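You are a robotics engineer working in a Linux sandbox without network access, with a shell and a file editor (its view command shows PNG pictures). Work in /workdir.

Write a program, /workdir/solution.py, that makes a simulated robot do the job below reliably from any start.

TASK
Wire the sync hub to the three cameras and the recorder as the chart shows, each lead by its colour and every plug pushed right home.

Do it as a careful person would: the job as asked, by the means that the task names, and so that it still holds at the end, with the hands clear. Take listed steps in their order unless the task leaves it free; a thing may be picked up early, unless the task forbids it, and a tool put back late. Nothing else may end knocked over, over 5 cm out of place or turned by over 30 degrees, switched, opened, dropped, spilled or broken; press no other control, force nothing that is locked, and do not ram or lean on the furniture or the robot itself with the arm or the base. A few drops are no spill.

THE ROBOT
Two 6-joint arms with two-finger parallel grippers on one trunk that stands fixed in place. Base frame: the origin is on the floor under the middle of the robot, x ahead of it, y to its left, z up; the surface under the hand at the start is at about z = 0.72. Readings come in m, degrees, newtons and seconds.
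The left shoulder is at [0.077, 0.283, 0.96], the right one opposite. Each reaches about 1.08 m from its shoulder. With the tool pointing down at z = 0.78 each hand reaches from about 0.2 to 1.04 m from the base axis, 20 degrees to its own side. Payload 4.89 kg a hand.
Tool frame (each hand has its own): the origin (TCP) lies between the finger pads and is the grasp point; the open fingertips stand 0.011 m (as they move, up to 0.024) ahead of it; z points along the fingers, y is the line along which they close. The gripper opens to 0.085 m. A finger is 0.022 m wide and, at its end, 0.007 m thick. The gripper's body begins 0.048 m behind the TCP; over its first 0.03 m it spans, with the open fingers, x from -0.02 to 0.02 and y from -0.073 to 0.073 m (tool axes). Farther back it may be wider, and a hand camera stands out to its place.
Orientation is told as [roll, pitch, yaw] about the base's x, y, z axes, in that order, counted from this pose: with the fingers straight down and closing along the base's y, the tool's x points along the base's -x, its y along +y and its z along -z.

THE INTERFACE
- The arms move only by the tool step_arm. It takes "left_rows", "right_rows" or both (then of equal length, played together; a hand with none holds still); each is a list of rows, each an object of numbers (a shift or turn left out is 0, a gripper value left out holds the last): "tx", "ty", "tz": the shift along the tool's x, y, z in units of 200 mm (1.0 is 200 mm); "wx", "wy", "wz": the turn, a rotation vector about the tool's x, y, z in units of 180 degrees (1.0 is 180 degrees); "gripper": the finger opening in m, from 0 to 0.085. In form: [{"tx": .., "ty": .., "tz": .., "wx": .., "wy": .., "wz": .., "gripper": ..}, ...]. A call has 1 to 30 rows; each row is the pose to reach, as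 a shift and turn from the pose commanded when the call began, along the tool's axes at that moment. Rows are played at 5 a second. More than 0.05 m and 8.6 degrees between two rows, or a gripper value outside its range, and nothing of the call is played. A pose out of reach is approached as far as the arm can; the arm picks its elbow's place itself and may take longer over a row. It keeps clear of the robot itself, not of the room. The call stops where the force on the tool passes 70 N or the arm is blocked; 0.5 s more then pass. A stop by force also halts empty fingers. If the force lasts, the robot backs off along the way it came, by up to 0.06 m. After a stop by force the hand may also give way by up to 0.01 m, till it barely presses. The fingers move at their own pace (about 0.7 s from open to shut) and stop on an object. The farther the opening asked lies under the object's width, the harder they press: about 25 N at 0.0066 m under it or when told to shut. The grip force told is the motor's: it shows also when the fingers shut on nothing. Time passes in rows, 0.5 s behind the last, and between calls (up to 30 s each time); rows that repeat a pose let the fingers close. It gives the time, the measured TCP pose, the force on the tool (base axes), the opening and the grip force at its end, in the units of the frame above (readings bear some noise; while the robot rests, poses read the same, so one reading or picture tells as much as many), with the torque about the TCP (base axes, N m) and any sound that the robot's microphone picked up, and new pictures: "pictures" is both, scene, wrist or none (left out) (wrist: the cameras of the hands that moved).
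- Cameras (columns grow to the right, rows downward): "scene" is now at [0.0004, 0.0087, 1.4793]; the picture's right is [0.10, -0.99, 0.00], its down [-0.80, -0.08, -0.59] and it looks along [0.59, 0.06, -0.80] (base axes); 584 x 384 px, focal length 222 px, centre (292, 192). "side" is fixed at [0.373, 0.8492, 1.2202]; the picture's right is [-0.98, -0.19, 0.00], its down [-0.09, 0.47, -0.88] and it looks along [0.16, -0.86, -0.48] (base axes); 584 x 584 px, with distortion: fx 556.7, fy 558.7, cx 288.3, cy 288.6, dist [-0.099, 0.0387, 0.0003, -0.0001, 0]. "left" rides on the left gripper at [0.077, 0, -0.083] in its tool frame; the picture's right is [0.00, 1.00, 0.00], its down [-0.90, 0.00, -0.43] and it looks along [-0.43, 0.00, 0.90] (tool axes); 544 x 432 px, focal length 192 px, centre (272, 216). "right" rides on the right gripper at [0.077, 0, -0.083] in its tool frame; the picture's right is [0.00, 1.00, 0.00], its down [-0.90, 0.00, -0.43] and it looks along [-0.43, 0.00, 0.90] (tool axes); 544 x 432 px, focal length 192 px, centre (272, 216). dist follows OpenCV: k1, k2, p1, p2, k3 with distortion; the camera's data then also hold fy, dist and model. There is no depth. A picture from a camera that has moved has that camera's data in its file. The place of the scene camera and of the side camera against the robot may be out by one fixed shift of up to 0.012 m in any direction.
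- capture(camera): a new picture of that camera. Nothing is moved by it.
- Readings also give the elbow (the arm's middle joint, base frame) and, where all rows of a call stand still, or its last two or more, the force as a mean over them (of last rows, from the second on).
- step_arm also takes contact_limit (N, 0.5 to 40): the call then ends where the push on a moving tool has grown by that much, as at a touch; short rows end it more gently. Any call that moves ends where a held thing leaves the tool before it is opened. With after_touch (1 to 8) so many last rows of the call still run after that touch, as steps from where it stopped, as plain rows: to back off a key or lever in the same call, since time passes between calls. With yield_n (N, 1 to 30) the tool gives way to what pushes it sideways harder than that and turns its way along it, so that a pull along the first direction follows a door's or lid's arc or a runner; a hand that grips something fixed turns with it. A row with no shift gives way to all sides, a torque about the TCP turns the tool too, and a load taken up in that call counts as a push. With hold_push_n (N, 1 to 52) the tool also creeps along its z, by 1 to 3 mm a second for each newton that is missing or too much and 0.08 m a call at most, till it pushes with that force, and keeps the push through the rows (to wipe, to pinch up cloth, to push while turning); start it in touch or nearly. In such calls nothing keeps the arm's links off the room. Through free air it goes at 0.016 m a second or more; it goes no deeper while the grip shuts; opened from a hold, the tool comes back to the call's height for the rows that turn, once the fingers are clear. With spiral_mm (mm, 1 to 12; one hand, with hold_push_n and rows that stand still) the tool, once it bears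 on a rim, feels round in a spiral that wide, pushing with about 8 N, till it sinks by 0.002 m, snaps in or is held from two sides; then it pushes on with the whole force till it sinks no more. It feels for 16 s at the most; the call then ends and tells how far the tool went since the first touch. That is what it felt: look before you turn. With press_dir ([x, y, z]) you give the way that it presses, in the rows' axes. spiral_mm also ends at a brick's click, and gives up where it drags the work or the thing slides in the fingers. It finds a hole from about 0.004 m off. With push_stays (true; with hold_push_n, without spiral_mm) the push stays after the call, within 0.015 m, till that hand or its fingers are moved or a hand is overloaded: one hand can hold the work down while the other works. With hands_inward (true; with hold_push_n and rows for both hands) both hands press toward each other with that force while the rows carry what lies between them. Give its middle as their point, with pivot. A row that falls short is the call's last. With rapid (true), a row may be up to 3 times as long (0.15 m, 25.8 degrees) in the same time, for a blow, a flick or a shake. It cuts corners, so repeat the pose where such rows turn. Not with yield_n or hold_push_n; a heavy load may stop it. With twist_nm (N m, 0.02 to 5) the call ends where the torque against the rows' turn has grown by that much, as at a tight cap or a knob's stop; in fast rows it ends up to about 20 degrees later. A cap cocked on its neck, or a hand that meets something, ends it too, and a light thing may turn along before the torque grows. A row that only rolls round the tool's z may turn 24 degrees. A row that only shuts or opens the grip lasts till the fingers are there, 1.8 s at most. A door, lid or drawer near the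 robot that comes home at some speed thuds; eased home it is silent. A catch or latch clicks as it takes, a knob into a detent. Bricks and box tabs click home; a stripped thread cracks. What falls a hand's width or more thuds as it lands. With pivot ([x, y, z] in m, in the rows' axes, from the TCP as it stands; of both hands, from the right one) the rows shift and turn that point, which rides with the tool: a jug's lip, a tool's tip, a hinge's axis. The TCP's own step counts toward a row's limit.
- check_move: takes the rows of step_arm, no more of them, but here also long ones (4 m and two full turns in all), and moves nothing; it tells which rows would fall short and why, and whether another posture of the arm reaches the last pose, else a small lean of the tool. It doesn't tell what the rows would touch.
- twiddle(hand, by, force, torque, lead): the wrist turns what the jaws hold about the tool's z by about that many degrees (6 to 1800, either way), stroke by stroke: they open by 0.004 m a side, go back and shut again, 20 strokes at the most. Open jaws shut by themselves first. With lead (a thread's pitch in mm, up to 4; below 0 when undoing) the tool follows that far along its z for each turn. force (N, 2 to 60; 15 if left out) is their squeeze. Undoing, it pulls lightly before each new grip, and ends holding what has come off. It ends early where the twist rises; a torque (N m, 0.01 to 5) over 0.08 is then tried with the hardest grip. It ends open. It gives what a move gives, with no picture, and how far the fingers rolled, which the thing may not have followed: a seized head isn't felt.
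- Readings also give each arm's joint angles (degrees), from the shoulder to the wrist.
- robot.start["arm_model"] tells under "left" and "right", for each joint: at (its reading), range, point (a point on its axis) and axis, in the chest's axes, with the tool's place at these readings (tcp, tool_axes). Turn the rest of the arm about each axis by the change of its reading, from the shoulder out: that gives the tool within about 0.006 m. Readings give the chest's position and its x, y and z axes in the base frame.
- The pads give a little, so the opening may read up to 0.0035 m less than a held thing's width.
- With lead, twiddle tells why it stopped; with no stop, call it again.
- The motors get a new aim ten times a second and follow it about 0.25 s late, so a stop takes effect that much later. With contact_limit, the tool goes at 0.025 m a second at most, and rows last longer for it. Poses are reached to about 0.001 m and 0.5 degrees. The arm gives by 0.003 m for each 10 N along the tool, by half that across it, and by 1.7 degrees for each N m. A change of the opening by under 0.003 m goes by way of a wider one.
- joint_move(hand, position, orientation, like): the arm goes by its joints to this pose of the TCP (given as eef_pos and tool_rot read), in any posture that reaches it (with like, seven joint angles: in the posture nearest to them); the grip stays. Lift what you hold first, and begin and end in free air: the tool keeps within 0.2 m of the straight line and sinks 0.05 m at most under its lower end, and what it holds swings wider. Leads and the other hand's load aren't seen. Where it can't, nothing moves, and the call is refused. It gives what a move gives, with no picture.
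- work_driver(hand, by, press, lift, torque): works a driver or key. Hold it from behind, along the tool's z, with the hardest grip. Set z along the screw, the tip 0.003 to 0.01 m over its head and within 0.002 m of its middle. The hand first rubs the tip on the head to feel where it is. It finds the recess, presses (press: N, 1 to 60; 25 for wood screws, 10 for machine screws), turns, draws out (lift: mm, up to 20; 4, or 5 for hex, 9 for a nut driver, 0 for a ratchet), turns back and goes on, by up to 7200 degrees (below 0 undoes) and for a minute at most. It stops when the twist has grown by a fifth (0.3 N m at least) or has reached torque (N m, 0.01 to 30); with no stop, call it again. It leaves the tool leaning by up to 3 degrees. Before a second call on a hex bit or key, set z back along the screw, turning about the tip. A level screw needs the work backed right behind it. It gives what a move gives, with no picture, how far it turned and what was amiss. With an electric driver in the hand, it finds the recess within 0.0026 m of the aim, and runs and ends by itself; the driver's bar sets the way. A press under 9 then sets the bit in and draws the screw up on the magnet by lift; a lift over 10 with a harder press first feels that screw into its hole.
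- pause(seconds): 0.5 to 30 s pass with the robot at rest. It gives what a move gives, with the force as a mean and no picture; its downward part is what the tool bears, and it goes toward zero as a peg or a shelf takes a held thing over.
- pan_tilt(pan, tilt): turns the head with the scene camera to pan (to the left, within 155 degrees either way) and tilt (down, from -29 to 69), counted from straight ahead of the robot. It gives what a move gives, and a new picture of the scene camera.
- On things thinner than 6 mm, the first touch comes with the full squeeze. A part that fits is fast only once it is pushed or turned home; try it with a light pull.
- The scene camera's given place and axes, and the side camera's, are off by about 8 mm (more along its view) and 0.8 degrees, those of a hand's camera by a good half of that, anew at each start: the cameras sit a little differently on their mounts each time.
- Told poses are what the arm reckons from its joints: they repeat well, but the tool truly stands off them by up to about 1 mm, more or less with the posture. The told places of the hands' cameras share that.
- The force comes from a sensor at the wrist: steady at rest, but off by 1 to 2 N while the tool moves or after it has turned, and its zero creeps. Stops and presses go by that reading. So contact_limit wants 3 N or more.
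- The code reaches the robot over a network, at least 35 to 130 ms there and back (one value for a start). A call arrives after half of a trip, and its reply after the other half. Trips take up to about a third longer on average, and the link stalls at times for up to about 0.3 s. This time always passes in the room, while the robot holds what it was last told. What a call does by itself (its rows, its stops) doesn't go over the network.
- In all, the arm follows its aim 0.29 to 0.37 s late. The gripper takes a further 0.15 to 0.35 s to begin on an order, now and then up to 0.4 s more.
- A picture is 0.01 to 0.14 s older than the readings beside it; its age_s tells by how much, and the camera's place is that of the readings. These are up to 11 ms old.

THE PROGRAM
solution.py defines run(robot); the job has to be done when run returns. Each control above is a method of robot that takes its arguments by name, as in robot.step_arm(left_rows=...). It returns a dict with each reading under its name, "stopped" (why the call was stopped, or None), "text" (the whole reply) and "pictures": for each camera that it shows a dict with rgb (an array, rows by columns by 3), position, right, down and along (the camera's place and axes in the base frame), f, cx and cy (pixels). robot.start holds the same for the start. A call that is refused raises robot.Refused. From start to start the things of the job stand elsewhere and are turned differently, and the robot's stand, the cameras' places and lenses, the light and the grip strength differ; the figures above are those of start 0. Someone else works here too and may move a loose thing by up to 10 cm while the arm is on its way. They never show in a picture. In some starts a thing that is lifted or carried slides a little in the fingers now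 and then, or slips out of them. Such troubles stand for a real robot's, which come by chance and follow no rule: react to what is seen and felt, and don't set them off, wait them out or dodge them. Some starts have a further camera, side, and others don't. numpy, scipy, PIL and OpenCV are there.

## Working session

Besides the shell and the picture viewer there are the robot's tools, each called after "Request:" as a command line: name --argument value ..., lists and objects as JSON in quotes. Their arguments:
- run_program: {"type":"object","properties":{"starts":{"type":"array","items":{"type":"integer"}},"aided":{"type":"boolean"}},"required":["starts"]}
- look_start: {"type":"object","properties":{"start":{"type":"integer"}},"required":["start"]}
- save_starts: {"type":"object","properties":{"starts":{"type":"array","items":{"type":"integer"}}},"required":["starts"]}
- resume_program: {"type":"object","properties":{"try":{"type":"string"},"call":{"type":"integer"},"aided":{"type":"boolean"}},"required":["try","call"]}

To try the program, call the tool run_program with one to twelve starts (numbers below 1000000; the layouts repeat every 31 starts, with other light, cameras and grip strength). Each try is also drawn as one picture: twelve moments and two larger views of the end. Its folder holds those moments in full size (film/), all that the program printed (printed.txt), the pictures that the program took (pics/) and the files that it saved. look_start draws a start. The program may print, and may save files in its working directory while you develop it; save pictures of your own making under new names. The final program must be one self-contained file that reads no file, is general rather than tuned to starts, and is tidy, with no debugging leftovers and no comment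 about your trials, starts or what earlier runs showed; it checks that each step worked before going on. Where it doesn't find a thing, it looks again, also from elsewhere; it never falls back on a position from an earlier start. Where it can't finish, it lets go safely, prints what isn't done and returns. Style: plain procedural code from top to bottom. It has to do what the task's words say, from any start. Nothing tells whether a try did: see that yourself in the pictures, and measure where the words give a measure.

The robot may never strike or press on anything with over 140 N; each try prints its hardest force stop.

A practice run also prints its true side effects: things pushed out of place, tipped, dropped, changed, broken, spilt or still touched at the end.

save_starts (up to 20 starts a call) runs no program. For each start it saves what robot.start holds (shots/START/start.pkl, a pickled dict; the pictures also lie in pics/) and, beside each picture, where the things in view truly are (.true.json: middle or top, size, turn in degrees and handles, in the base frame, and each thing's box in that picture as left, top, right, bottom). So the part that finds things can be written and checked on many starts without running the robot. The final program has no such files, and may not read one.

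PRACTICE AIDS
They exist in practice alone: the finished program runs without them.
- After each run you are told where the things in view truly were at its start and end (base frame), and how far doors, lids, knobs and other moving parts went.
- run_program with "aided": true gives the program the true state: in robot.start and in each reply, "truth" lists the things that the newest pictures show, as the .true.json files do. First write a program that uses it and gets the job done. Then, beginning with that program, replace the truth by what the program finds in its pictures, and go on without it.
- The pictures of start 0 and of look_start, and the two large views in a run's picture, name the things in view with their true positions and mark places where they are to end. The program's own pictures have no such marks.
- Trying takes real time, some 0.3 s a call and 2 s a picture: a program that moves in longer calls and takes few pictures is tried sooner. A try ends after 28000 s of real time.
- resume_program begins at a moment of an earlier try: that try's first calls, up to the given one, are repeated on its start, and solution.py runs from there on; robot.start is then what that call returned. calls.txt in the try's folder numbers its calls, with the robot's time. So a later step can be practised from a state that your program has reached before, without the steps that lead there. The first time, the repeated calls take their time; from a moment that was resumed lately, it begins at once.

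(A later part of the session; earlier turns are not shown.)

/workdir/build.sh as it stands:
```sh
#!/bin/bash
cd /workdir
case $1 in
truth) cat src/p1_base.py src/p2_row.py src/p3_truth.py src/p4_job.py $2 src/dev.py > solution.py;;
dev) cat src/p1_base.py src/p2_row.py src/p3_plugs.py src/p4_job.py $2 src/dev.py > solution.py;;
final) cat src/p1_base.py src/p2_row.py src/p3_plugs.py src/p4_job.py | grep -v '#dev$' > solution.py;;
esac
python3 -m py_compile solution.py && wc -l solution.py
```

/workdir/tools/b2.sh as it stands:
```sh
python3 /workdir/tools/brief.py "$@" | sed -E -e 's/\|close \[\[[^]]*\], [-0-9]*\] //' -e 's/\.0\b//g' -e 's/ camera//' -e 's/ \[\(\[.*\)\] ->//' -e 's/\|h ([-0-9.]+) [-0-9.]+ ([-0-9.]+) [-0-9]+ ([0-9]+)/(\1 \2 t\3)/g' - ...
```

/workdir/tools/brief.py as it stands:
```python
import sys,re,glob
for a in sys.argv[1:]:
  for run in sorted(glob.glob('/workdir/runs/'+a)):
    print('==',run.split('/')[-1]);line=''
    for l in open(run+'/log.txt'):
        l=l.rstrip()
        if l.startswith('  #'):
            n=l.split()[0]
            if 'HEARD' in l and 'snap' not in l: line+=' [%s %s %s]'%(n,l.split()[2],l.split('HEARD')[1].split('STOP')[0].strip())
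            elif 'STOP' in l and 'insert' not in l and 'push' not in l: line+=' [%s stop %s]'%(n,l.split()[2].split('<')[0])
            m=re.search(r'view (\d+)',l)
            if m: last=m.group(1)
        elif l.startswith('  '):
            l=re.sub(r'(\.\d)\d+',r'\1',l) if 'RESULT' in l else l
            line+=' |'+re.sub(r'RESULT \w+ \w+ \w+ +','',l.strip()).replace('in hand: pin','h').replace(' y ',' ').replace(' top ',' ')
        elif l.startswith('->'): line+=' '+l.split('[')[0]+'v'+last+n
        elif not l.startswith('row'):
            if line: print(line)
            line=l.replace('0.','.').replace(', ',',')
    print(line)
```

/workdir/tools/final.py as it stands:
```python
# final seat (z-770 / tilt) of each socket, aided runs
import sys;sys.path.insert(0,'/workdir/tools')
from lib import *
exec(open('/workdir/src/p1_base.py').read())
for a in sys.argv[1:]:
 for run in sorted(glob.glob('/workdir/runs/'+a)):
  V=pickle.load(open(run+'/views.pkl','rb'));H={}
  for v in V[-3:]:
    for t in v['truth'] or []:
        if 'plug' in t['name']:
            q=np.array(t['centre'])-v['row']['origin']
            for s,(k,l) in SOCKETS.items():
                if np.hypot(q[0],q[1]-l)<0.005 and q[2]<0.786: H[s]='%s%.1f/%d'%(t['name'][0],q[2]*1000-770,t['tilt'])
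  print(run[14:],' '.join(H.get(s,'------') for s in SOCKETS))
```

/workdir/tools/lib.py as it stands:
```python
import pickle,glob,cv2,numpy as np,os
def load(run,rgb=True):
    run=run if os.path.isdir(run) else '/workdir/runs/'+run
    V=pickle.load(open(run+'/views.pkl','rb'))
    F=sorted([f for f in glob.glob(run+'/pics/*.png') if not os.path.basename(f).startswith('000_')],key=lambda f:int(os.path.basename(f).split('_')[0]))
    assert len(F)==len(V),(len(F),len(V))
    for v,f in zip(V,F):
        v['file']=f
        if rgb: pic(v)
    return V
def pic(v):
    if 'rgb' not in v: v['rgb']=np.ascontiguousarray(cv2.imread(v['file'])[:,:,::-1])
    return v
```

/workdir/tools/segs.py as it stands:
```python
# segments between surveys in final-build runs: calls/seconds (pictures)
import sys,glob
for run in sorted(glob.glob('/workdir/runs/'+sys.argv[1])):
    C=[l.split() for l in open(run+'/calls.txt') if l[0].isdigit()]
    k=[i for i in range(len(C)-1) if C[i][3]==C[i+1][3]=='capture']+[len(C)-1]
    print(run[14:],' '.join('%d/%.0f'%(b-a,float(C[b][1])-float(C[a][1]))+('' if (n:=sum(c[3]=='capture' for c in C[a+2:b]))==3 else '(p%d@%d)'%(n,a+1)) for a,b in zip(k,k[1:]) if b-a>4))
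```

```bash
cd /workdir && bash tools/b2.sh '037_*' | cut -c1-230; python3 tools/final.py '037_*' | cut -c1-260
```

```text
== 037_start140
white recorder data right 90 Lv11#18 F 14 (2.8 1 t90) (3.4 0.5 t15) snap [-0.6,2.7,-5.7]
white hub data right -90 Lv22#50 F 24 (1.5 3.1 t90) (1.2 2.3 t24) NOrock 5 -0.7 NOrock 5 -1.8 NOrock 5 -2.4 NOrock -8 -2.1 NOrock -8 -2.7 NOrock -5 -2.9 NO[2.6,2.2,-3.8] (1.4 1.8 t17) [25.4,7.7] 17 (1.8 1.5 t7) snap [1.6,0.7,-10.8
green wrist right -30 Lv33#96 pinch 0.0299 [-0.18,0.19]
green wrist right -30 Lv37#108 F 18 (0.5 1.4 t90) (1.7 0.8 t26) NO[-2.6,-1.2,-1.3] (0.7 1.1 t26) [28,11.7] 23 (2 0.9 t8) snap [-3.9,2.6,-15.6]
green hub Z right 0 Lv50#151 F 24 (-0.1 1.1 t91) (0.6 0.7 t29) NO[0.1,-2.8,-2.6] (1.1 1 t29) [26.5,14] 28 (1.3 1 t14) NO[-4.9,1.6,-8.9] (0.4 0.5 t4) [27.9,12.3] 24 (1.6 0.2 t8) snap [-5,0.3,-17]
red head right -30 Rv63#203 F 18 (1.2 1.6 t90) (0.6 1.4 t19) NO[-3.9,-0.1,-0.6] (1.8 1.6 t19) [28.8,9.8] 19 (1.5 1.3 t1) snap [-1.1,2.9,-15.4]
red hub Y right 0 Lv76#247 F -10 (-0.6 0.1 t90) (-1 -0.2 t9) NOrock 5 -9 NOrock 5 -11.8 snap [1.6,1.3,-12.1]
yellow table right 30 Rv85#277 F 11 (0.1 0.9 t90) (0.3 0.8 t14) NO[2.4,-0.1,-1] (-0 1.1 t14) [28.4,7.3] 14 (0.7 0.3 t0) snap [-1.5,-1.2,-14.9]
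yellow hub X right 0 Lv98#320 F 18 (0.2 2.4 t90) (0.1 1.7 t18) NO[0.1,-2.5,-1.5] (-0.1 1 t18) [27.8,9.3] 18 (-0.5 1.3 t0) snap [-1.5,0.6,-15.4]
black recorder power right 30 Rv109#360 F 8 (1.7 0.6 t90) (2.2 0.4 t8) snap [0.1,0.8,-8.4]
black hub power right 0 Lv120#392 F -10 (0.9 0.3 t90) (1 -0.8 t7) snap [-3.5,-0.5,-8.2]
cpu 1.4822
== 037_start149
white recorder data right 90 Rv11#18 F 8 (2.6 0.7 t90) (2.4 -0.1 t19) NO[-0.3,-0.9,0.4] (1.9 -0.2 t19) [24.4,8.1] 18 (2.1 0.8 t1) snap [2.2,-0.1,-14]
white hub data left -90 Lv24#61 F 14 (1.5 2.7 t90) (2.1 2.7 t15) snap [0.9,0.4,-10.1]
green wrist left -30 Rv33#89 F 18 (0.7 1.3 t90) (2 2.3 t22) NOrock 5 -18.8 NOrock 5 -18.6 NOrock 5 -18.4 NOrock -8 -18.3 NOrock -8 -18.5 NOrock -5 -19.2 NO[4.4,0.3,-20.1] (-4.6 1.5 t59) [15.2,-0.7] -3 (-4.4 1.5 t71) NO[0,-3,-5.3] 
green wrist left -30 Lv47#144 F 8 (0.6 1 t89) (1 1.3 t8) snap [-0.6,0.3,-15.6]
green hub Z left 0 Lv58#175 F 11 (1.1 1.1 t90) (0.8 0.7 t11) NO[0.6,0.3,-3.5] (0.2 2.9 t28) [25.7,14.6] 30 (-0.1 3 t10) snap [-5,-0.2,-16.6]
red head left -30 Lv69#215 F 11 (0.3 1.1 t90) (1.4 0.9 t13) NO[1.8,1,-2.4] (-0.1 2.3 t26) [27,13.6] 27 (0.6 3.2 t7) snap [-4.4,2.3,-16.6]
red hub Y left 0 Lv82#258 F 18 (0.9 1.5 t90) (1.5 0.8 t19) NO[0.1,-0.4,-4.5] (0.3 2.6 t34) [24.5,16.9] 35 (-0.2 3.1 t16) NO[-7,-0.1,-16] (-2.8 2.1 t3) [24.1,13.3] 29 (-2.7 1.6 t10) NOrock 5 -13.8 snap [-2.4,0.2,-12.8]
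yellow table right 30 Rv95#311 F 18 (0.2 1.3 t90) (0.2 0.8 t23) NO[0.1,-1,-4.9] (-0.3 1.9 t34) [24.5,15.9] 33 (0.2 1.5 t16) snap [-3.9,-3.6,-16.2]
yellow hub X left 0 Lv108#354 F 8 (0.5 0.8 t90) (1 0.5 t9) snap [-1,0.8,-15]
black recorder power right 30 Rv117#382 F 18 (0.8 0.8 t90) (2.3 -0.4 t23) NO[-1.3,-1.1,-3.2] (0.4 1.1 t34) [22.1,13.4] 31 (1.2 1.3 t16) snap [-3.8,-2.1,-12]
black hub power right 0 Lv130#426 F 14 (1.4 0.9 t90) (1.2 0.3 t15) snap [0.3,-0,-11.2]
cpu 11.1036
== 037_start153
white recorder data right 90 Lv11#18 F 11 (2 1.8 t90) [#27 carry<lay_out thud]
white recorder data right 90 Rv17#33 F 14 (1.7 0.9 t90) (2 1.4 t22) NO[2.9,1,-1.3] (1.7 1.6 t30) [22.8,13.8] 31 (1.5 2 t12) snap [-0.2,-4.7,-12.1]
white hub data left -90 Lv30#76 F 18 (2.3 1 t90) (2.3 1 t18) NO[-1.4,1.2,-0.2] (0.3 0.4 t18) [23.7,7.2] 17 (0.1 0.7 t2) snap [-0.6,2.4,-11.3]
green wrist left -30 Lv41#116 F 8 (-0.6 0.7 t90) (-0.2 0.8 t9) NO[2.4,0.5,-3.1] (-2.1 1.4 t20) [26.1,10.5] 22 (-1.9 1.8 t2) snap [-1.2,0.3,-15.6]
green hub Z left 0 Lv54#159 F 24 (0.2 1.7 t90) (-0.1 1.5 t24) NOrock 5 -19.7 NOrock 5 -19.5 NOrock 5 -19.1 NOrock -8 -18.8 NOrock -8 -19.3 NOrock -5 -20.3 NO[8.9,0.2,-20.9] (-4.3 2 t60) [15,-2] -8 (-4.8 1.2 t78) NO[0.4,-2.9,-7.5] 
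green hub Z left 0 Lv66#210 F 24 NOGRIP [-0,0,-0] 0.0195
green hub Z right 0 Lv71#223 pinch 0.0344 [-0.4,0.06]
green hub Z left 0 Lv75#235 F 18 (0.5 1.1 t90) (0.7 0.5 t19) NO[-0,0.2,-4.4] (-0.7 2.2 t31) [24.6,15.4] 32 (-0.1 2.2 t14) snap [-6.6,0,-15.7]
red head left -30 Lv86#275 F 11 (-0.1 1 t90) (0.2 0.8 t14) NO[1.7,-1.9,-3.2] (-0.6 2.5 t26) [26,12.6] 26 (-0.1 2 t7) snap [-1.6,1.4,-15.3]
red hub Y left 0 Lv99#318 F 18 (0.2 1.2 t90) (0.2 0.9 t18) NO[1,-1.1,-4.3] (-0.3 2.4 t30) [24.9,14.5] 30 (-0.5 2.1 t12) snap [-5.1,0.5,-16.8]
yellow table right 30 Rv110#358 F 11 (0.7 1 t90) (1.2 0.9 t20) NO[-0.1,-0.4,-3.6] (0.9 2.3 t33) [25.3,16.6] 33 (0 3.2 t15) NO[-3.1,-2.3,-11.3] (-0.2 2.5 t8) [24.7,16.1] 33 (-0.7 2.5 t14) snap [-5.6,-3.6,-16.8]
yellow hub X right 0 Lv125#413 F 11 (-0.3 0.8 t90) (0.1 0.4 t14) NO[-0.9,1.6,-3.2] (-0.5 2.4 t26) [26,13.5] 27 (-0.3 1.7 t8) snap [-3.9,0.2,-16.3]
black recorder power right 30 Rv136#453 F 18 (0.9 0.6 t90) (1.7 1 t19) NO[1.6,-1.9,-1.9] (1.3 1.3 t27) [23.4,11.5] 26 (1.1 1.9 t9) NO[-3.4,-1.6,-9.5] (-1.2 0.6 t1) [22.1,6.4] 16 (-2 0.3 t0) snap [-0.6,0.1,-10.7]
black hub power right 0 Lv151#509 F 14 (0.4 0.5 t90) (1.7 -0.3 t14) snap [-2.8,0.1,-11.2]
cpu 13.3148
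== 037_start157
white recorder data right 90 Rv11#18 F 24 (2.5 1.6 t90) (3.3 0.4 t25) NO[3,-2,0.8] (3.1 1.4 t24) [25,10.9] 23 (2.9 1 t6) snap [0.1,-1.7,-10]
white hub data right -90 Lv24#61 F 11 (-0.9 0.2 t90) (0.2 0.3 t14) snap [0.2,-1.4,-10.1]
green wrist right -30 Lv33#89 pinch 0.03 [-0.19,0.22]
green wrist right -30 Lv37#101 F 24 (0.6 1.8 t90) (1.2 1.9 t27) NO[-2.1,-1.9,-2] (1 2 t27) [27.1,13.5] 26 (1.5 1.9 t9) snap [-3.7,2.4,-16.6]
green hub Z right 0 Lv50#144 F 18 (-0.1 1.2 t90) (0.2 0.3 t18) NO[-2.4,-1.2,-1.2] (0.5 0.6 t19) [28.1,9] 18 (0.1 0.6 t1) snap [-2,1.2,-15.4]
red head right -30 Rv61#184 F 11 (-0.5 0.8 t90) (0.2 1.1 t13) NO[2.7,-1.5,-0.4] (0.4 1.4 t13) [28.9,6.8] 13 (1.2 1 t0) snap [-0.9,2,-15]
red hub Y right 0 Lv74#228 F 11 (0.3 1.1 t90) (0.4 0.7 t14) NO[-0.2,-2.5,-0.5] (0.4 0.6 t14) [29,6.3] 12 (0.3 0.4 t1) snap [-1.7,0.4,-15.1]
yellow table right 30 Rv85#268 F 8 (-0.2 0.8 t90) (-0.3 0.6 t10) NOrock 5 -11.5 NOrock 5 -10.6 NOrock 5 -9.8 NOrock -8 -8.7 NOrock -8 -10.9 snap [-1.5,-1.4,-16.7]
yellow hub X right 0 Lv96#304 F 14 (0.4 1.2 t90) (2.5 0.6 t14) NO[3.3,-0.8,1.5] (2.2 0.8 t14) [30.9,7.7] 14 (3.1 1.1 t0) snap [-2.2,-0.4,-16.2]
black recorder power right 30 Rv107#344 F 8 (2.2 0.6 t90) (2.8 0.6 t10) snap [1.4,0.9,-7.4]
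black hub power right 0 Lv118#376 F 18 (1.5 1.1 t90) (2.2 0.7 t23) NO[0.6,-3.1,-0.4] (1.3 0.6 t23) [25,8.7] 19 (1.6 0.3 t5) snap [-1.9,0.3,-11.4]
cpu 1.5113
037_start140 r5.0/0 g5.0/0 y5.0/0 r5.0/0 g5.0/0 w8.0/0 b7.0/2 y5.0/0 w8.0/3 b8.0/1
037_start149 r5.0/0 g5.0/0 y5.0/0 r5.0/1 g5.0/0 w7.0/0 b8.0/3 y5.0/0 w8.0/0 b7.0/1
037_start153 r5.0/0 g5.0/0 y5.0/1 r5.0/1 g5.0/0 w8.0/3 b7.0/0 y5.0/0 w8.0/0 b7.0/0
037_start157 r5.0/0 g5.0/0 y5.0/0 r5.0/0 g5.0/0 w8.0/1 b7.0/0 y5.0/0 w8.0/1 b8.0/1
```

```bash
cd /workdir && ./build.sh final && awk 'length>120 {print FILENAME": "FNR": "length}' solution.py; grep -nE "log\(|peek|held\(|dbg|#dev|odd'\]" solution.py; python3 - <<'E'
import ast,re
s=open('/workdir/solution.py').read(); t=ast.parse(s)
names=[n.name for n in t.body if isinstance(n,ast.FunctionDef)]
for n in t.body:
    if isinstance(n,ast.Assign):
        for x in ast.walk(n.targets[0]):
            if isinstance(x,ast.Name): names.append(x.id)
print('unused globals',[n for n in names if len(re.findall(r'\b'+n+r'\b',s))<2])
for f in t.body:
    if isinstance(f,ast.FunctionDef):
        loads={x.id for x in ast.walk(f) if isinstance(x,ast.Name) and isinstance(x.ctx,ast.Load)}
        stores={x.id for x in ast.walk(f) if isinstance(x,ast.Name) and isinstance(x.ctx,ast.Store)}|{a.arg for a in f.args.args}
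        u=stores-loads-{'_'}
        if u: print(f.name,u)
E
```

```text
942 solution.py
232:    soft = cv2.GaussianBlur(np.log(image + 10), (0, 0), 2.0)
unused globals ['run']
```

```bash
cd /workdir && cp solution.py v/solution_038.py && cp -r src v/src_038
```

```text
(no output)
```

Request:
run_program --starts '[162,163,164,165,166,167,168,169,170,171,172,173]'

```text
start 162: the program ran to its end; ended at 552 s after 276 calls; force stops 0; side effects: none; picture: runs/038_start162/film.png
truly, at the start (base frame, m): red sync lead middle [0.607, -0.391, 0.723]; red plug middle [0.573, -0.144, 0.727], turned 8.0 degrees; red plug middle [0.642, -0.637, 0.727], turned -172.0 degrees; white sync lead middle [0.67, -0.243, 0.723]; white plug middle [0.688, 0.004, 0.727], turned -4.0 degrees; white plug middle [0.653, -0.488, 0.728], turned 176.0 degrees; yellow sync lead middle [0.729, -0.362, 0.724]; yellow plug middle [0.707, -0.117, 0.727], turned 3.0 degrees; yellow plug middle [0.738, -0.609, 0.727], turned -178.0 degrees; black sync lead middle [0.722, -0.219, 0.723]; black plug middle [0.727, 0.022, 0.727], turned 11.0 degrees; black plug middle [0.654, -0.453, 0.736], turned 158.0 degrees; green sync lead middle [0.805, -0.307, 0.723]; green plug middle [0.786, -0.058, 0.727], turned 4.0 degrees; green plug middle [0.822, -0.555, 0.727], turned -176.0 degrees; yellow pattern block middle [0.611, 0.097, 0.732], turned -86.0 degrees
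truly, at the end (base frame, m): red sync lead middle [0.933, -0.168, 0.816]; red plug middle [0.867, -0.257, 0.775], turned 179.0 degrees; red plug middle [0.867, -0.04, 0.775], turned 59.0 degrees; white sync lead middle [0.916, -0.425, 0.782]; white plug middle [0.867, -0.548, 0.778], turned 180.0 degrees; white plug middle [0.867, -0.343, 0.777], turned 0.0 degrees; yellow sync lead middle [0.936, -0.33, 0.832]; yellow plug middle [0.867, -0.214, 0.775], turned 0.0 degrees; yellow plug middle [0.867, -0.467, 0.775], turned 121.0 degrees; black sync lead middle [0.887, -0.461, 0.8]; black plug middle [0.867, -0.386, 0.777], turned 0.0 degrees; black plug middle [0.867, -0.593, 0.777], turned 120.0 degrees; green sync lead middle [0.918, -0.217, 0.78]; green plug middle [0.867, -0.13, 0.775], turned 59.0 degrees; green plug middle [0.867, -0.3, 0.775], turned -90.0 degrees; white pattern block middle [0.611, 0.225, 0.732], turned -90.0 degrees
All five leads are plugged in.

start 163: the program ran to its end; ended at 547 s after 272 calls; force stops 0; side effects: none; picture: runs/038_start163/film.png
truly, at the start (base frame, m): red sync lead middle [0.582, -0.12, 0.723]; red plug middle [0.575, 0.129, 0.727], turned 1.0 degrees; red plug middle [0.588, -0.369, 0.727], turned -179.0 degrees; white sync lead middle [0.675, -0.261, 0.723]; white plug middle [0.662, -0.015, 0.727], turned 3.0 degrees; white plug middle [0.688, -0.507, 0.727], turned -177.0 degrees; yellow sync lead middle [0.727, -0.318, 0.725]; yellow plug middle [0.657, -0.082, 0.731], turned 21.0 degrees; yellow plug middle [0.756, -0.564, 0.727], turned -179.0 degrees; black sync lead middle [0.717, -0.2, 0.723]; black plug middle [0.721, 0.045, 0.727], turned 1.0 degrees; black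 plug middle [0.725, -0.444, 0.727], turned -172.0 degrees; green sync lead middle [0.785, -0.189, 0.723]; green plug middle [0.807, 0.059, 0.727], turned -5.0 degrees; green plug middle [0.762, -0.437, 0.727], turned 175.0 degrees; yellow pattern block middle [0.611, 0.197, 0.732], turned -86.0 degrees
truly, at the end (base frame, m): red sync lead middle [0.926, -0.073, 0.808]; red plug middle [0.867, 0.06, 0.775], turned 59.0 degrees; red plug middle [0.867, -0.157, 0.775], turned 179.0 degrees; white sync lead middle [0.909, -0.322, 0.788]; white plug middle [0.867, -0.243, 0.777], turned 0.0 degrees; white plug middle [0.867, -0.447, 0.778], turned 179.0 degrees; yellow sync lead middle [0.929, -0.226, 0.824]; yellow plug middle [0.867, -0.114, 0.775], turned -1.0 degrees; yellow plug middle [0.867, -0.367, 0.775], turned 120.0 degrees; black sync lead middle [0.895, -0.355, 0.819]; black plug middle [0.867, -0.286, 0.777], turned 1.0 degrees; black plug middle [0.867, -0.493, 0.777], turned 120.0 degrees; green sync lead middle [0.921, -0.14, 0.798]; green plug middle [0.867, -0.2, 0.775], turned 179.0 degrees; green plug middle [0.867, -0.03, 0.775], turned 59.0 degrees; white pattern block middle [0.611, 0.325, 0.732], turned -90.0 degrees
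All five leads are plugged in.

start 164: the program ran to its end; ended at 528 s after 278 calls; force stops 0; side effects: none; picture: runs/038_start164/film.png
truly, at the start (base frame, m): red sync lead middle [0.484, -0.04, 0.723]; red plug middle [0.455, 0.207, 0.727], turned 7.0 degrees; red plug middle [0.513, -0.287, 0.727], turned -173.0 degrees; white sync lead middle [0.562, 0.089, 0.723]; white plug middle [0.574, 0.336, 0.727], turned -2.0 degrees; white plug middle [0.545, -0.156, 0.727], turned 176.0 degrees; yellow sync lead middle [0.577, -0.063, 0.723]; yellow plug middle [0.593, 0.185, 0.727], turned -3.0 degrees; yellow plug middle [0.563, -0.312, 0.727], turned 177.0 degrees; black sync lead middle [0.688, 0.066, 0.723]; black plug middle [0.717, 0.307, 0.727], turned 2.0 degrees; black plug middle [0.649, -0.175, 0.727], turned 179.0 degrees; green sync lead middle [0.69, -0.032, 0.724]; green plug middle [0.689, 0.215, 0.727], turned 5.0 degrees; green plug middle [0.664, -0.279, 0.727], turned 175.0 degrees; round bubble level middle [0.575, 0.397, 0.729], turned 0.0 degrees
truly, at the end (base frame, m): red sync lead middle [0.806, 0.122, 0.844]; red plug middle [0.767, 0.26, 0.775], turned 59.0 degrees; red plug middle [0.767, 0.043, 0.775], turned -180.0 degrees; white sync lead middle [0.812, -0.126, 0.803]; white plug middle [0.767, -0.247, 0.778], turned 180.0 degrees; white plug middle [0.767, -0.042, 0.778], turned 0.0 degrees; yellow sync lead middle [0.77, -0.03, 0.836]; yellow plug middle [0.767, 0.086, 0.775], turned -1.0 degrees; yellow plug middle [0.767, -0.167, 0.775], turned 120.0 degrees; black sync lead middle [0.787, -0.159, 0.813]; black plug middle [0.767, -0.086, 0.777], turned 0.0 degrees; black plug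 middle [0.767, -0.293, 0.777], turned 119.0 degrees; green sync lead middle [0.82, 0.06, 0.801]; green plug middle [0.767, 0.0, 0.775], turned -180.0 degrees; green plug middle [0.767, 0.17, 0.775], turned 59.0 degrees; white pattern block middle [0.511, 0.525, 0.732], turned -90.0 degrees
All five leads are plugged in.

start 165: the program ran to its end; ended at 574 s after 285 calls; force stops 0; side effects: none; picture: runs/038_start165/film.png
truly, at the start (base frame, m): red sync lead middle [0.422, -0.005, 0.723]; red plug middle [0.431, 0.243, 0.727], turned -2.0 degrees; red plug middle [0.413, -0.254, 0.727], turned 178.0 degrees; white sync lead middle [0.494, 0.033, 0.723]; white plug middle [0.488, 0.28, 0.727], turned 1.0 degrees; white plug middle [0.501, -0.213, 0.727], turned -179.0 degrees; yellow sync lead middle [0.623, -0.046, 0.723]; yellow plug middle [0.589, 0.198, 0.727], turned 0.0 degrees; yellow plug middle [0.68, -0.289, 0.727], turned -167.0 degrees; black sync lead middle [0.567, 0.123, 0.723]; black plug middle [0.544, 0.369, 0.727], turned 6.0 degrees; black plug middle [0.591, -0.122, 0.727], turned -175.0 degrees; green sync lead middle [0.644, 0.064, 0.724]; green plug middle [0.629, 0.311, 0.727], turned 5.0 degrees; green plug middle [0.627, -0.184, 0.728], turned 179.0 degrees; round bubble level middle [0.525, 0.447, 0.729], turned 0.0 degrees
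truly, at the end (base frame, m): red sync lead middle [0.76, 0.172, 0.829]; red plug middle [0.717, 0.31, 0.775], turned 59.0 degrees; red plug middle [0.717, 0.093, 0.775], turned 179.0 degrees; white sync lead middle [0.758, -0.072, 0.788]; white plug middle [0.717, 0.007, 0.778], turned 0.0 degrees; white plug middle [0.717, -0.197, 0.778], turned -180.0 degrees; yellow sync lead middle [0.785, 0.016, 0.821]; yellow plug middle [0.717, -0.117, 0.775], turned 121.0 degrees; yellow plug middle [0.717, 0.136, 0.775], turned 1.0 degrees; black sync lead middle [0.745, -0.109, 0.82]; black plug middle [0.717, -0.036, 0.777], turned 0.0 degrees; black plug middle [0.717, -0.243, 0.777], turned 120.0 degrees; green sync lead middle [0.774, 0.118, 0.8]; green plug middle [0.717, 0.22, 0.775], turned 60.0 degrees; green plug middle [0.717, 0.05, 0.775], turned 180.0 degrees; white pattern block middle [0.461, 0.575, 0.732], turned -90.0 degrees
All five leads are plugged in.

start 166: the program ran to its end; ended at 549 s after 284 calls; force stops 0; side effects: none; picture: runs/038_start166/film.png
truly, at the start (base frame, m): red sync lead middle [0.6, -0.045, 0.724]; red plug middle [0.618, 0.203, 0.727], turned -4.0 degrees; red plug middle [0.576, -0.292, 0.727], turned 175.0 degrees; white sync lead middle [0.511, 0.042, 0.723]; white plug middle [0.49, 0.288, 0.727], turned 5.0 degrees; white plug middle [0.532, -0.203, 0.727], turned -175.0 degrees; yellow sync lead middle [0.598, 0.077, 0.723]; yellow plug middle [0.6, 0.325, 0.727], turned 0.0 degrees; yellow plug middle [0.61, -0.171, 0.728], turned -173.0 degrees; black sync lead middle [0.662, 0.111, 0.723]; black plug middle [0.655, 0.358, 0.727], turned 2.0 degrees; black plug middle [0.67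, -0.136, 0.727], turned -178.0 degrees; green sync lead middle [0.703, -0.038, 0.723]; green plug middle [0.697, 0.212, 0.727], turned 1.0 degrees; green plug middle [0.706, -0.286, 0.727], turned -179.0 degrees; round bubble level middle [0.575, 0.447, 0.729], turned 0.0 degrees
truly, at the end (base frame, m): red sync lead middle [0.826, 0.18, 0.808]; red plug middle [0.767, 0.31, 0.775], turned 60.0 degrees; red plug middle [0.767, 0.093, 0.775], turned -180.0 degrees; white sync lead middle [0.81, -0.072, 0.788]; white plug middle [0.767, 0.007, 0.777], turned 1.0 degrees; white plug middle [0.767, -0.197, 0.778], turned 180.0 degrees; yellow sync lead middle [0.832, 0.02, 0.831]; yellow plug middle [0.767, 0.136, 0.775], turned 0.0 degrees; yellow plug middle [0.767, -0.117, 0.775], turned 120.0 degrees; black sync lead middle [0.795, -0.107, 0.821]; black plug middle [0.767, -0.036, 0.777], turned -1.0 degrees; black plug middle [0.767, -0.243, 0.777], turned 120.0 degrees; green sync lead middle [0.828, 0.113, 0.804]; green plug middle [0.767, 0.22, 0.775], turned 60.0 degrees; green plug middle [0.767, 0.05, 0.775], turned 180.0 degrees; white pattern block middle [0.511, 0.575, 0.732], turned -90.0 degrees
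All five leads are plugged in.

start 167: the program ran to its end; ended at 553 s after 272 calls; force stops 0; side effects: none; picture: runs/038_start167/film.png
truly, at the start (base frame, m): red sync lead middle [0.495, 0.069, 0.723]; red plug middle [0.469, 0.317, 0.727], turned 6.0 degrees; red plug middle [0.521, -0.179, 0.727], turned -174.0 degrees; white sync lead middle [0.578, -0.002, 0.723]; white plug middle [0.582, 0.244, 0.727], turned -1.0 degrees; white plug middle [0.576, -0.248, 0.727], turned 179.0 degrees; yellow sync lead middle [0.602, -0.085, 0.723]; yellow plug middle [0.6, 0.164, 0.727], turned 1.0 degrees; yellow plug middle [0.605, -0.334, 0.727], turned -179.0 degrees; black sync lead middle [0.624, 0.061, 0.723]; black plug middle [0.626, 0.308, 0.727], turned -2.0 degrees; black plug middle [0.623, -0.186, 0.727], turned 180.0 degrees; green sync lead middle [0.656, -0.022, 0.723]; green plug middle [0.649, 0.227, 0.727], turned -2.0 degrees; green plug middle [0.684, -0.269, 0.727], turned -172.0 degrees; yellow pattern block middle [0.511, 0.397, 0.732], turned -86.0 degrees
truly, at the end (base frame, m): red sync lead middle [0.805, 0.122, 0.841]; red plug middle [0.767, 0.043, 0.775], turned -179.0 degrees; red plug middle [0.767, 0.26, 0.775], turned 60.0 degrees; white sync lead middle [0.81, -0.122, 0.788]; white plug middle [0.767, -0.043, 0.778], turned 0.0 degrees; white plug middle [0.767, -0.247, 0.778], turned -180.0 degrees; yellow sync lead middle [0.835, -0.031, 0.834]; yellow plug middle [0.767, 0.086, 0.775], turned 0.0 degrees; yellow plug middle [0.767, -0.167, 0.775], turned 121.0 degrees; black sync lead middle [0.794, -0.155, 0.82]; black plug middle [0.767, -0.086, 0.777], turned 1.0 degrees; black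 plug middle [0.767, -0.293, 0.777], turned 119.0 degrees; green sync lead middle [0.828, 0.059, 0.808]; green plug middle [0.767, 0.17, 0.775], turned 61.0 degrees; green plug middle [0.767, 0.0, 0.775], turned -179.0 degrees; white pattern block middle [0.511, 0.525, 0.732], turned -90.0 degrees
All five leads are plugged in.

start 168: the program ran to its end; ended at 530 s after 261 calls; force stops 0; side effects: none; picture: runs/038_start168/film.png
truly, at the start (base frame, m): red sync lead middle [0.574, -0.251, 0.723]; red plug middle [0.62, -0.007, 0.727], turned -11.0 degrees; red plug middle [0.527, -0.496, 0.727], turned 169.0 degrees; white sync lead middle [0.651, -0.109, 0.723]; white plug middle [0.644, 0.138, 0.727], turned 2.0 degrees; white plug middle [0.66, -0.355, 0.727], turned -178.0 degrees; yellow sync lead middle [0.706, -0.24, 0.723]; yellow plug middle [0.703, 0.009, 0.727], turned 1.0 degrees; yellow plug middle [0.71, -0.489, 0.727], turned -179.0 degrees; black sync lead middle [0.77, -0.156, 0.723]; black plug middle [0.803, 0.083, 0.727], turned 6.0 degrees; black plug middle [0.745, -0.394, 0.727], turned -174.0 degrees; green sync lead middle [0.78, -0.246, 0.724]; green plug middle [0.742, -0.001, 0.727], turned 16.0 degrees; green plug middle [0.786, -0.494, 0.727], turned -177.0 degrees; yellow pattern block middle [0.611, 0.197, 0.732], turned -86.0 degrees
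truly, at the end (base frame, m): red sync lead middle [0.927, -0.075, 0.812]; red plug middle [0.867, 0.06, 0.775], turned 60.0 degrees; red plug middle [0.867, -0.157, 0.775], turned 180.0 degrees; white sync lead middle [0.91, -0.322, 0.788]; white plug middle [0.867, -0.243, 0.777], turned 0.0 degrees; white plug middle [0.867, -0.447, 0.778], turned -179.0 degrees; yellow sync lead middle [0.935, -0.231, 0.834]; yellow plug middle [0.867, -0.114, 0.775], turned -1.0 degrees; yellow plug middle [0.867, -0.367, 0.775], turned 122.0 degrees; black sync lead middle [0.888, -0.361, 0.799]; black plug middle [0.867, -0.286, 0.777], turned 0.0 degrees; black plug middle [0.867, -0.493, 0.777], turned 121.0 degrees; green sync lead middle [0.928, -0.14, 0.806]; green plug middle [0.867, -0.03, 0.775], turned 60.0 degrees; green plug middle [0.867, -0.2, 0.775], turned 180.0 degrees; white pattern block middle [0.611, 0.325, 0.732], turned -90.0 degrees
All five leads are plugged in.

start 169: the program ran to its end; ended at 485 s after 262 calls; force stops 0; side effects: none; picture: runs/038_start169/film.png
truly, at the start (base frame, m): red sync lead middle [0.464, -0.034, 0.723]; red plug middle [0.459, 0.215, 0.727], turned 1.0 degrees; red plug middle [0.469, -0.283, 0.727], turned -179.0 degrees; white sync lead middle [0.48, 0.053, 0.723]; white plug middle [0.472, 0.299, 0.727], turned 2.0 degrees; white plug middle [0.489, -0.193, 0.727], turned -178.0 degrees; yellow sync lead middle [0.593, -0.074, 0.723]; yellow plug middle [0.574, 0.174, 0.727], turned 5.0 degrees; yellow plug middle [0.615, -0.322, 0.727], turned -175.0 degrees; black sync lead middle [0.637, 0.105, 0.724]; black plug middle [0.661, 0.35, 0.727], turned -7.0 degrees; black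 plug middle [0.606, -0.139, 0.727], turned 174.0 degrees; green sync lead middle [0.631, 0.093, 0.723]; green plug middle [0.614, 0.336, 0.727], turned -14.0 degrees; green plug middle [0.648, -0.145, 0.727], turned 163.0 degrees; round bubble level middle [0.525, 0.447, 0.729], turned 0.0 degrees
truly, at the end (base frame, m): red sync lead middle [0.756, 0.173, 0.842]; red plug middle [0.717, 0.31, 0.775], turned 59.0 degrees; red plug middle [0.717, 0.093, 0.775], turned 180.0 degrees; white sync lead middle [0.762, -0.07, 0.782]; white plug middle [0.717, -0.197, 0.778], turned -178.0 degrees; white plug middle [0.717, 0.007, 0.778], turned 1.0 degrees; yellow sync lead middle [0.78, 0.022, 0.831]; yellow plug middle [0.717, 0.136, 0.775], turned 0.0 degrees; yellow plug middle [0.717, -0.117, 0.775], turned 120.0 degrees; black sync lead middle [0.737, -0.108, 0.802]; black plug middle [0.718, -0.036, 0.777], turned -1.0 degrees; black plug middle [0.717, -0.243, 0.777], turned 121.0 degrees; green sync lead middle [0.776, 0.109, 0.806]; green plug middle [0.717, 0.22, 0.775], turned 60.0 degrees; green plug middle [0.717, 0.05, 0.775], turned 180.0 degrees; white pattern block middle [0.461, 0.575, 0.732], turned -90.0 degrees
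All five leads are plugged in.

start 170: the program ran to its end; ended at 604 s after 298 calls; force stops 0; side effects: none; picture: runs/038_start170/film.png
truly, at the start (base frame, m): red sync lead middle [0.534, -0.008, 0.724]; red plug middle [0.479, 0.225, 0.727], turned -4.0 degrees; red plug middle [0.585, -0.241, 0.727], turned 175.0 degrees; white sync lead middle [0.523, 0.047, 0.723]; white plug middle [0.542, 0.293, 0.727], turned -4.0 degrees; white plug middle [0.504, -0.198, 0.727], turned 176.0 degrees; yellow sync lead middle [0.638, -0.044, 0.724]; yellow plug middle [0.588, 0.199, 0.727], turned 11.0 degrees; yellow plug middle [0.692, -0.285, 0.727], turned -164.0 degrees; black sync lead middle [0.645, 0.176, 0.723]; black plug middle [0.654, 0.42, 0.727], turned -5.0 degrees; black plug middle [0.605, -0.067, 0.727], turned 167.0 degrees; green sync lead middle [0.687, 0.054, 0.723]; green plug middle [0.695, 0.302, 0.727], turned -1.0 degrees; green plug middle [0.682, -0.195, 0.727], turned 179.0 degrees; round bubble level middle [0.575, 0.497, 0.729], turned 0.0 degrees
truly, at the end (base frame, m): red sync lead middle [0.826, 0.227, 0.808]; red plug middle [0.767, 0.36, 0.775], turned 60.0 degrees; red plug middle [0.767, 0.143, 0.775], turned -180.0 degrees; white sync lead middle [0.812, -0.032, 0.79]; white plug middle [0.767, -0.147, 0.778], turned 180.0 degrees; white plug middle [0.767, 0.057, 0.778], turned 0.0 degrees; yellow sync lead middle [0.835, 0.064, 0.815]; yellow plug middle [0.767, -0.067, 0.775], turned 120.0 degrees; yellow plug middle [0.767, 0.186, 0.775], turned 0.0 degrees; black sync lead middle [0.79, -0.061, 0.802]; black plug middle [0.767, 0.014, 0.777], turned -1.0 degrees; black plug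 middle [0.767, -0.193, 0.777], turned 120.0 degrees; green sync lead middle [0.824, 0.162, 0.798]; green plug middle [0.767, 0.27, 0.775], turned 60.0 degrees; green plug middle [0.767, 0.1, 0.775], turned 180.0 degrees; white pattern block middle [0.511, 0.625, 0.732], turned -90.0 degrees
All five leads are plugged in.

start 171: the program ran to its end; ended at 576 s after 287 calls; force stops 0; side effects: none; picture: runs/038_start171/film.png
truly, at the start (base frame, m): red sync lead middle [0.592, -0.429, 0.723]; red plug middle [0.547, -0.184, 0.727], turned 10.0 degrees; red plug middle [0.637, -0.674, 0.727], turned -170.0 degrees; white sync lead middle [0.669, -0.291, 0.723]; white plug middle [0.704, -0.046, 0.727], turned -8.0 degrees; white plug middle [0.635, -0.535, 0.727], turned 172.0 degrees; yellow sync lead middle [0.741, -0.429, 0.723]; yellow plug middle [0.724, -0.181, 0.727], turned 4.0 degrees; yellow plug middle [0.759, -0.678, 0.727], turned -176.0 degrees; black sync lead middle [0.778, -0.251, 0.723]; black plug middle [0.79, -0.008, 0.727], turned 4.0 degrees; black plug middle [0.758, -0.494, 0.727], turned 176.0 degrees; green sync lead middle [0.801, -0.34, 0.724]; green plug middle [0.75, -0.104, 0.728], turned 25.0 degrees; green plug middle [0.782, -0.585, 0.727], turned 174.0 degrees; yellow pattern block middle [0.611, 0.097, 0.732], turned -86.0 degrees
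truly, at the end (base frame, m): red sync lead middle [0.905, -0.177, 0.842]; red plug middle [0.867, -0.257, 0.775], turned 179.0 degrees; red plug middle [0.867, -0.04, 0.775], turned 58.0 degrees; white sync lead middle [0.911, -0.42, 0.783]; white plug middle [0.867, -0.547, 0.778], turned -180.0 degrees; white plug middle [0.867, -0.343, 0.778], turned -1.0 degrees; yellow sync lead middle [0.932, -0.329, 0.836]; yellow plug middle [0.867, -0.214, 0.775], turned -1.0 degrees; yellow plug middle [0.867, -0.467, 0.775], turned 120.0 degrees; black sync lead middle [0.886, -0.457, 0.804]; black plug middle [0.867, -0.386, 0.777], turned -1.0 degrees; black plug middle [0.867, -0.593, 0.777], turned 120.0 degrees; green sync lead middle [0.914, -0.216, 0.783]; green plug middle [0.867, -0.13, 0.775], turned 59.0 degrees; green plug middle [0.867, -0.3, 0.775], turned -92.0 degrees; white pattern block middle [0.611, 0.225, 0.732], turned -90.0 degrees
All five leads are plugged in.

start 172: the program ran to its end; ended at 526 s after 269 calls; force stops 0; side effects: none; picture: runs/038_start172/film.png
truly, at the start (base frame, m): red sync lead middle [0.532, -0.036, 0.723]; red plug middle [0.492, 0.203, 0.727], turned -4.0 degrees; red plug middle [0.56, -0.276, 0.727], turned 175.0 degrees; white sync lead middle [0.526, 0.049, 0.724]; white plug middle [0.505, 0.292, 0.727], turned 3.0 degrees; white plug middle [0.53, -0.193, 0.727], turned -175.0 degrees; yellow sync lead middle [0.687, -0.073, 0.724]; yellow plug middle [0.668, 0.173, 0.727], turned 0.0 degrees; yellow plug middle [0.707, -0.321, 0.727], turned -176.0 degrees; black sync lead middle [0.646, 0.155, 0.723]; black plug middle [0.65, 0.401, 0.727], turned -1.0 degrees; black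 plug middle [0.642, -0.092, 0.727], turned 179.0 degrees; green sync lead middle [0.677, 0.074, 0.723]; green plug middle [0.692, 0.322, 0.727], turned -3.0 degrees; green plug middle [0.668, -0.174, 0.727], turned -177.0 degrees; yellow pattern block middle [0.511, 0.447, 0.732], turned -86.0 degrees
truly, at the end (base frame, m): red sync lead middle [0.803, 0.173, 0.847]; red plug middle [0.767, 0.31, 0.775], turned 59.0 degrees; red plug middle [0.767, 0.093, 0.775], turned -180.0 degrees; white sync lead middle [0.809, -0.069, 0.794]; white plug middle [0.767, 0.007, 0.777], turned 0.0 degrees; white plug middle [0.767, -0.197, 0.778], turned 180.0 degrees; yellow sync lead middle [0.757, -0.007, 0.801]; yellow plug middle [0.767, -0.117, 0.775], turned 120.0 degrees; yellow plug middle [0.767, 0.136, 0.775], turned -90.0 degrees; black sync lead middle [0.789, -0.113, 0.801]; black plug middle [0.768, -0.036, 0.778], turned 0.0 degrees; black plug middle [0.767, -0.243, 0.777], turned 121.0 degrees; green sync lead middle [0.82, 0.103, 0.804]; green plug middle [0.767, 0.05, 0.775], turned 180.0 degrees; green plug middle [0.767, 0.22, 0.775], turned 59.0 degrees; white pattern block middle [0.511, 0.575, 0.732], turned -90.0 degrees
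All five leads are plugged in.

start 173: the program ran to its end; ended at 547 s after 275 calls; force stops 0; side effects: none; picture: runs/038_start173/film.png
truly, at the start (base frame, m): red sync lead middle [0.464, 0.007, 0.723]; red plug middle [0.426, 0.253, 0.727], turned 9.0 degrees; red plug middle [0.503, -0.239, 0.727], turned -171.0 degrees; white sync lead middle [0.587, 0.093, 0.723]; white plug middle [0.556, 0.338, 0.727], turned 7.0 degrees; white plug middle [0.619, -0.151, 0.727], turned -173.0 degrees; yellow sync lead middle [0.573, -0.063, 0.723]; yellow plug middle [0.596, 0.184, 0.728], turned -5.0 degrees; yellow plug middle [0.552, -0.311, 0.727], turned 175.0 degrees; black sync lead middle [0.698, -0.108, 0.724]; black plug middle [0.646, 0.132, 0.727], turned 9.0 degrees; black plug middle [0.731, -0.352, 0.727], turned -177.0 degrees; green sync lead middle [0.695, -0.071, 0.723]; green plug middle [0.713, 0.175, 0.727], turned 1.0 degrees; green plug middle [0.677, -0.317, 0.727], turned 177.0 degrees; round bubble level middle [0.575, 0.397, 0.729], turned 0.0 degrees
truly, at the end (base frame, m): red sync lead middle [0.836, 0.131, 0.831]; red plug middle [0.767, 0.043, 0.775], turned 180.0 degrees; red plug middle [0.767, 0.26, 0.775], turned 59.0 degrees; white sync lead middle [0.809, -0.12, 0.788]; white plug middle [0.767, -0.043, 0.777], turned 0.0 degrees; white plug middle [0.767, -0.247, 0.778], turned 180.0 degrees; yellow sync lead middle [0.835, -0.029, 0.839]; yellow plug middle [0.767, 0.086, 0.775], turned 0.0 degrees; yellow plug middle [0.767, -0.167, 0.775], turned 121.0 degrees; black sync lead middle [0.809, -0.164, 0.818]; black plug middle [0.766, -0.294, 0.778], turned 120.0 degrees; black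 plug middle [0.767, -0.086, 0.777], turned 0.0 degrees; green sync lead middle [0.823, 0.062, 0.8]; green plug middle [0.767, 0.17, 0.775], turned 59.0 degrees; green plug middle [0.767, 0.0, 0.775], turned -179.0 degrees; white pattern block middle [0.511, 0.525, 0.732], turned -90.0 degrees
All five leads are plugged in.
```

```bash
cd /workdir; python3 tools/segs.py '038_*' | cut -c1-220; cat runs/038_*/printed.txt | sort | uniq -c
```

```text
038_start162 26/65 24/45 11/21(p1@66) 27/57 24/43 26/56 24/49 25/53 24/42 26/59 23/44
038_start163 25/57 24/43 26/54 24/43 25/50 24/42 25/52 34/77 26/59 23/48
038_start164 27/58 13/19(p2@43) 24/46 27/51 24/50 25/50 24/41 25/50 24/40 26/57 23/47
038_start165 25/54 24/44 11/20(p1@65) 27/60 34/80 25/50 24/42 26/60 24/43 26/57 23/47
038_start166 25/53 24/41 11/20(p1@65) 25/62 24/42 26/56 24/40 25/50 24/42 11/21(p1@224) 26/55 23/46
038_start167 25/52 24/44 35/90 24/44 26/55 24/48 25/52 24/44 26/59 23/47
038_start168 25/62 24/45 25/53 24/44 25/59 24/51 25/54 24/44 26/54 23/45
038_start169 26/55 24/40 25/54 24/39 25/49 24/40 25/50 24/41 26/58 23/41
038_start170 27/61 13/18(p2@43) 24/49 11/22(p1@80) 25/52 24/45 25/52 24/43 26/55 34/78 26/59 23/49
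038_start171 26/60 24/42 11/21(p1@66) 26/53 36/84 26/56 24/43 25/51 24/42 26/58 23/43
038_start172 25/56 24/43 26/58 24/42 25/58 24/41 26/52 24/42 26/58 29/58(p4@240)
038_start173 26/56 24/42 11/20(p1@66) 26/59 24/42 26/60 24/40 25/51 24/52 26/58 23/46
     12 All five leads are plugged in.
```

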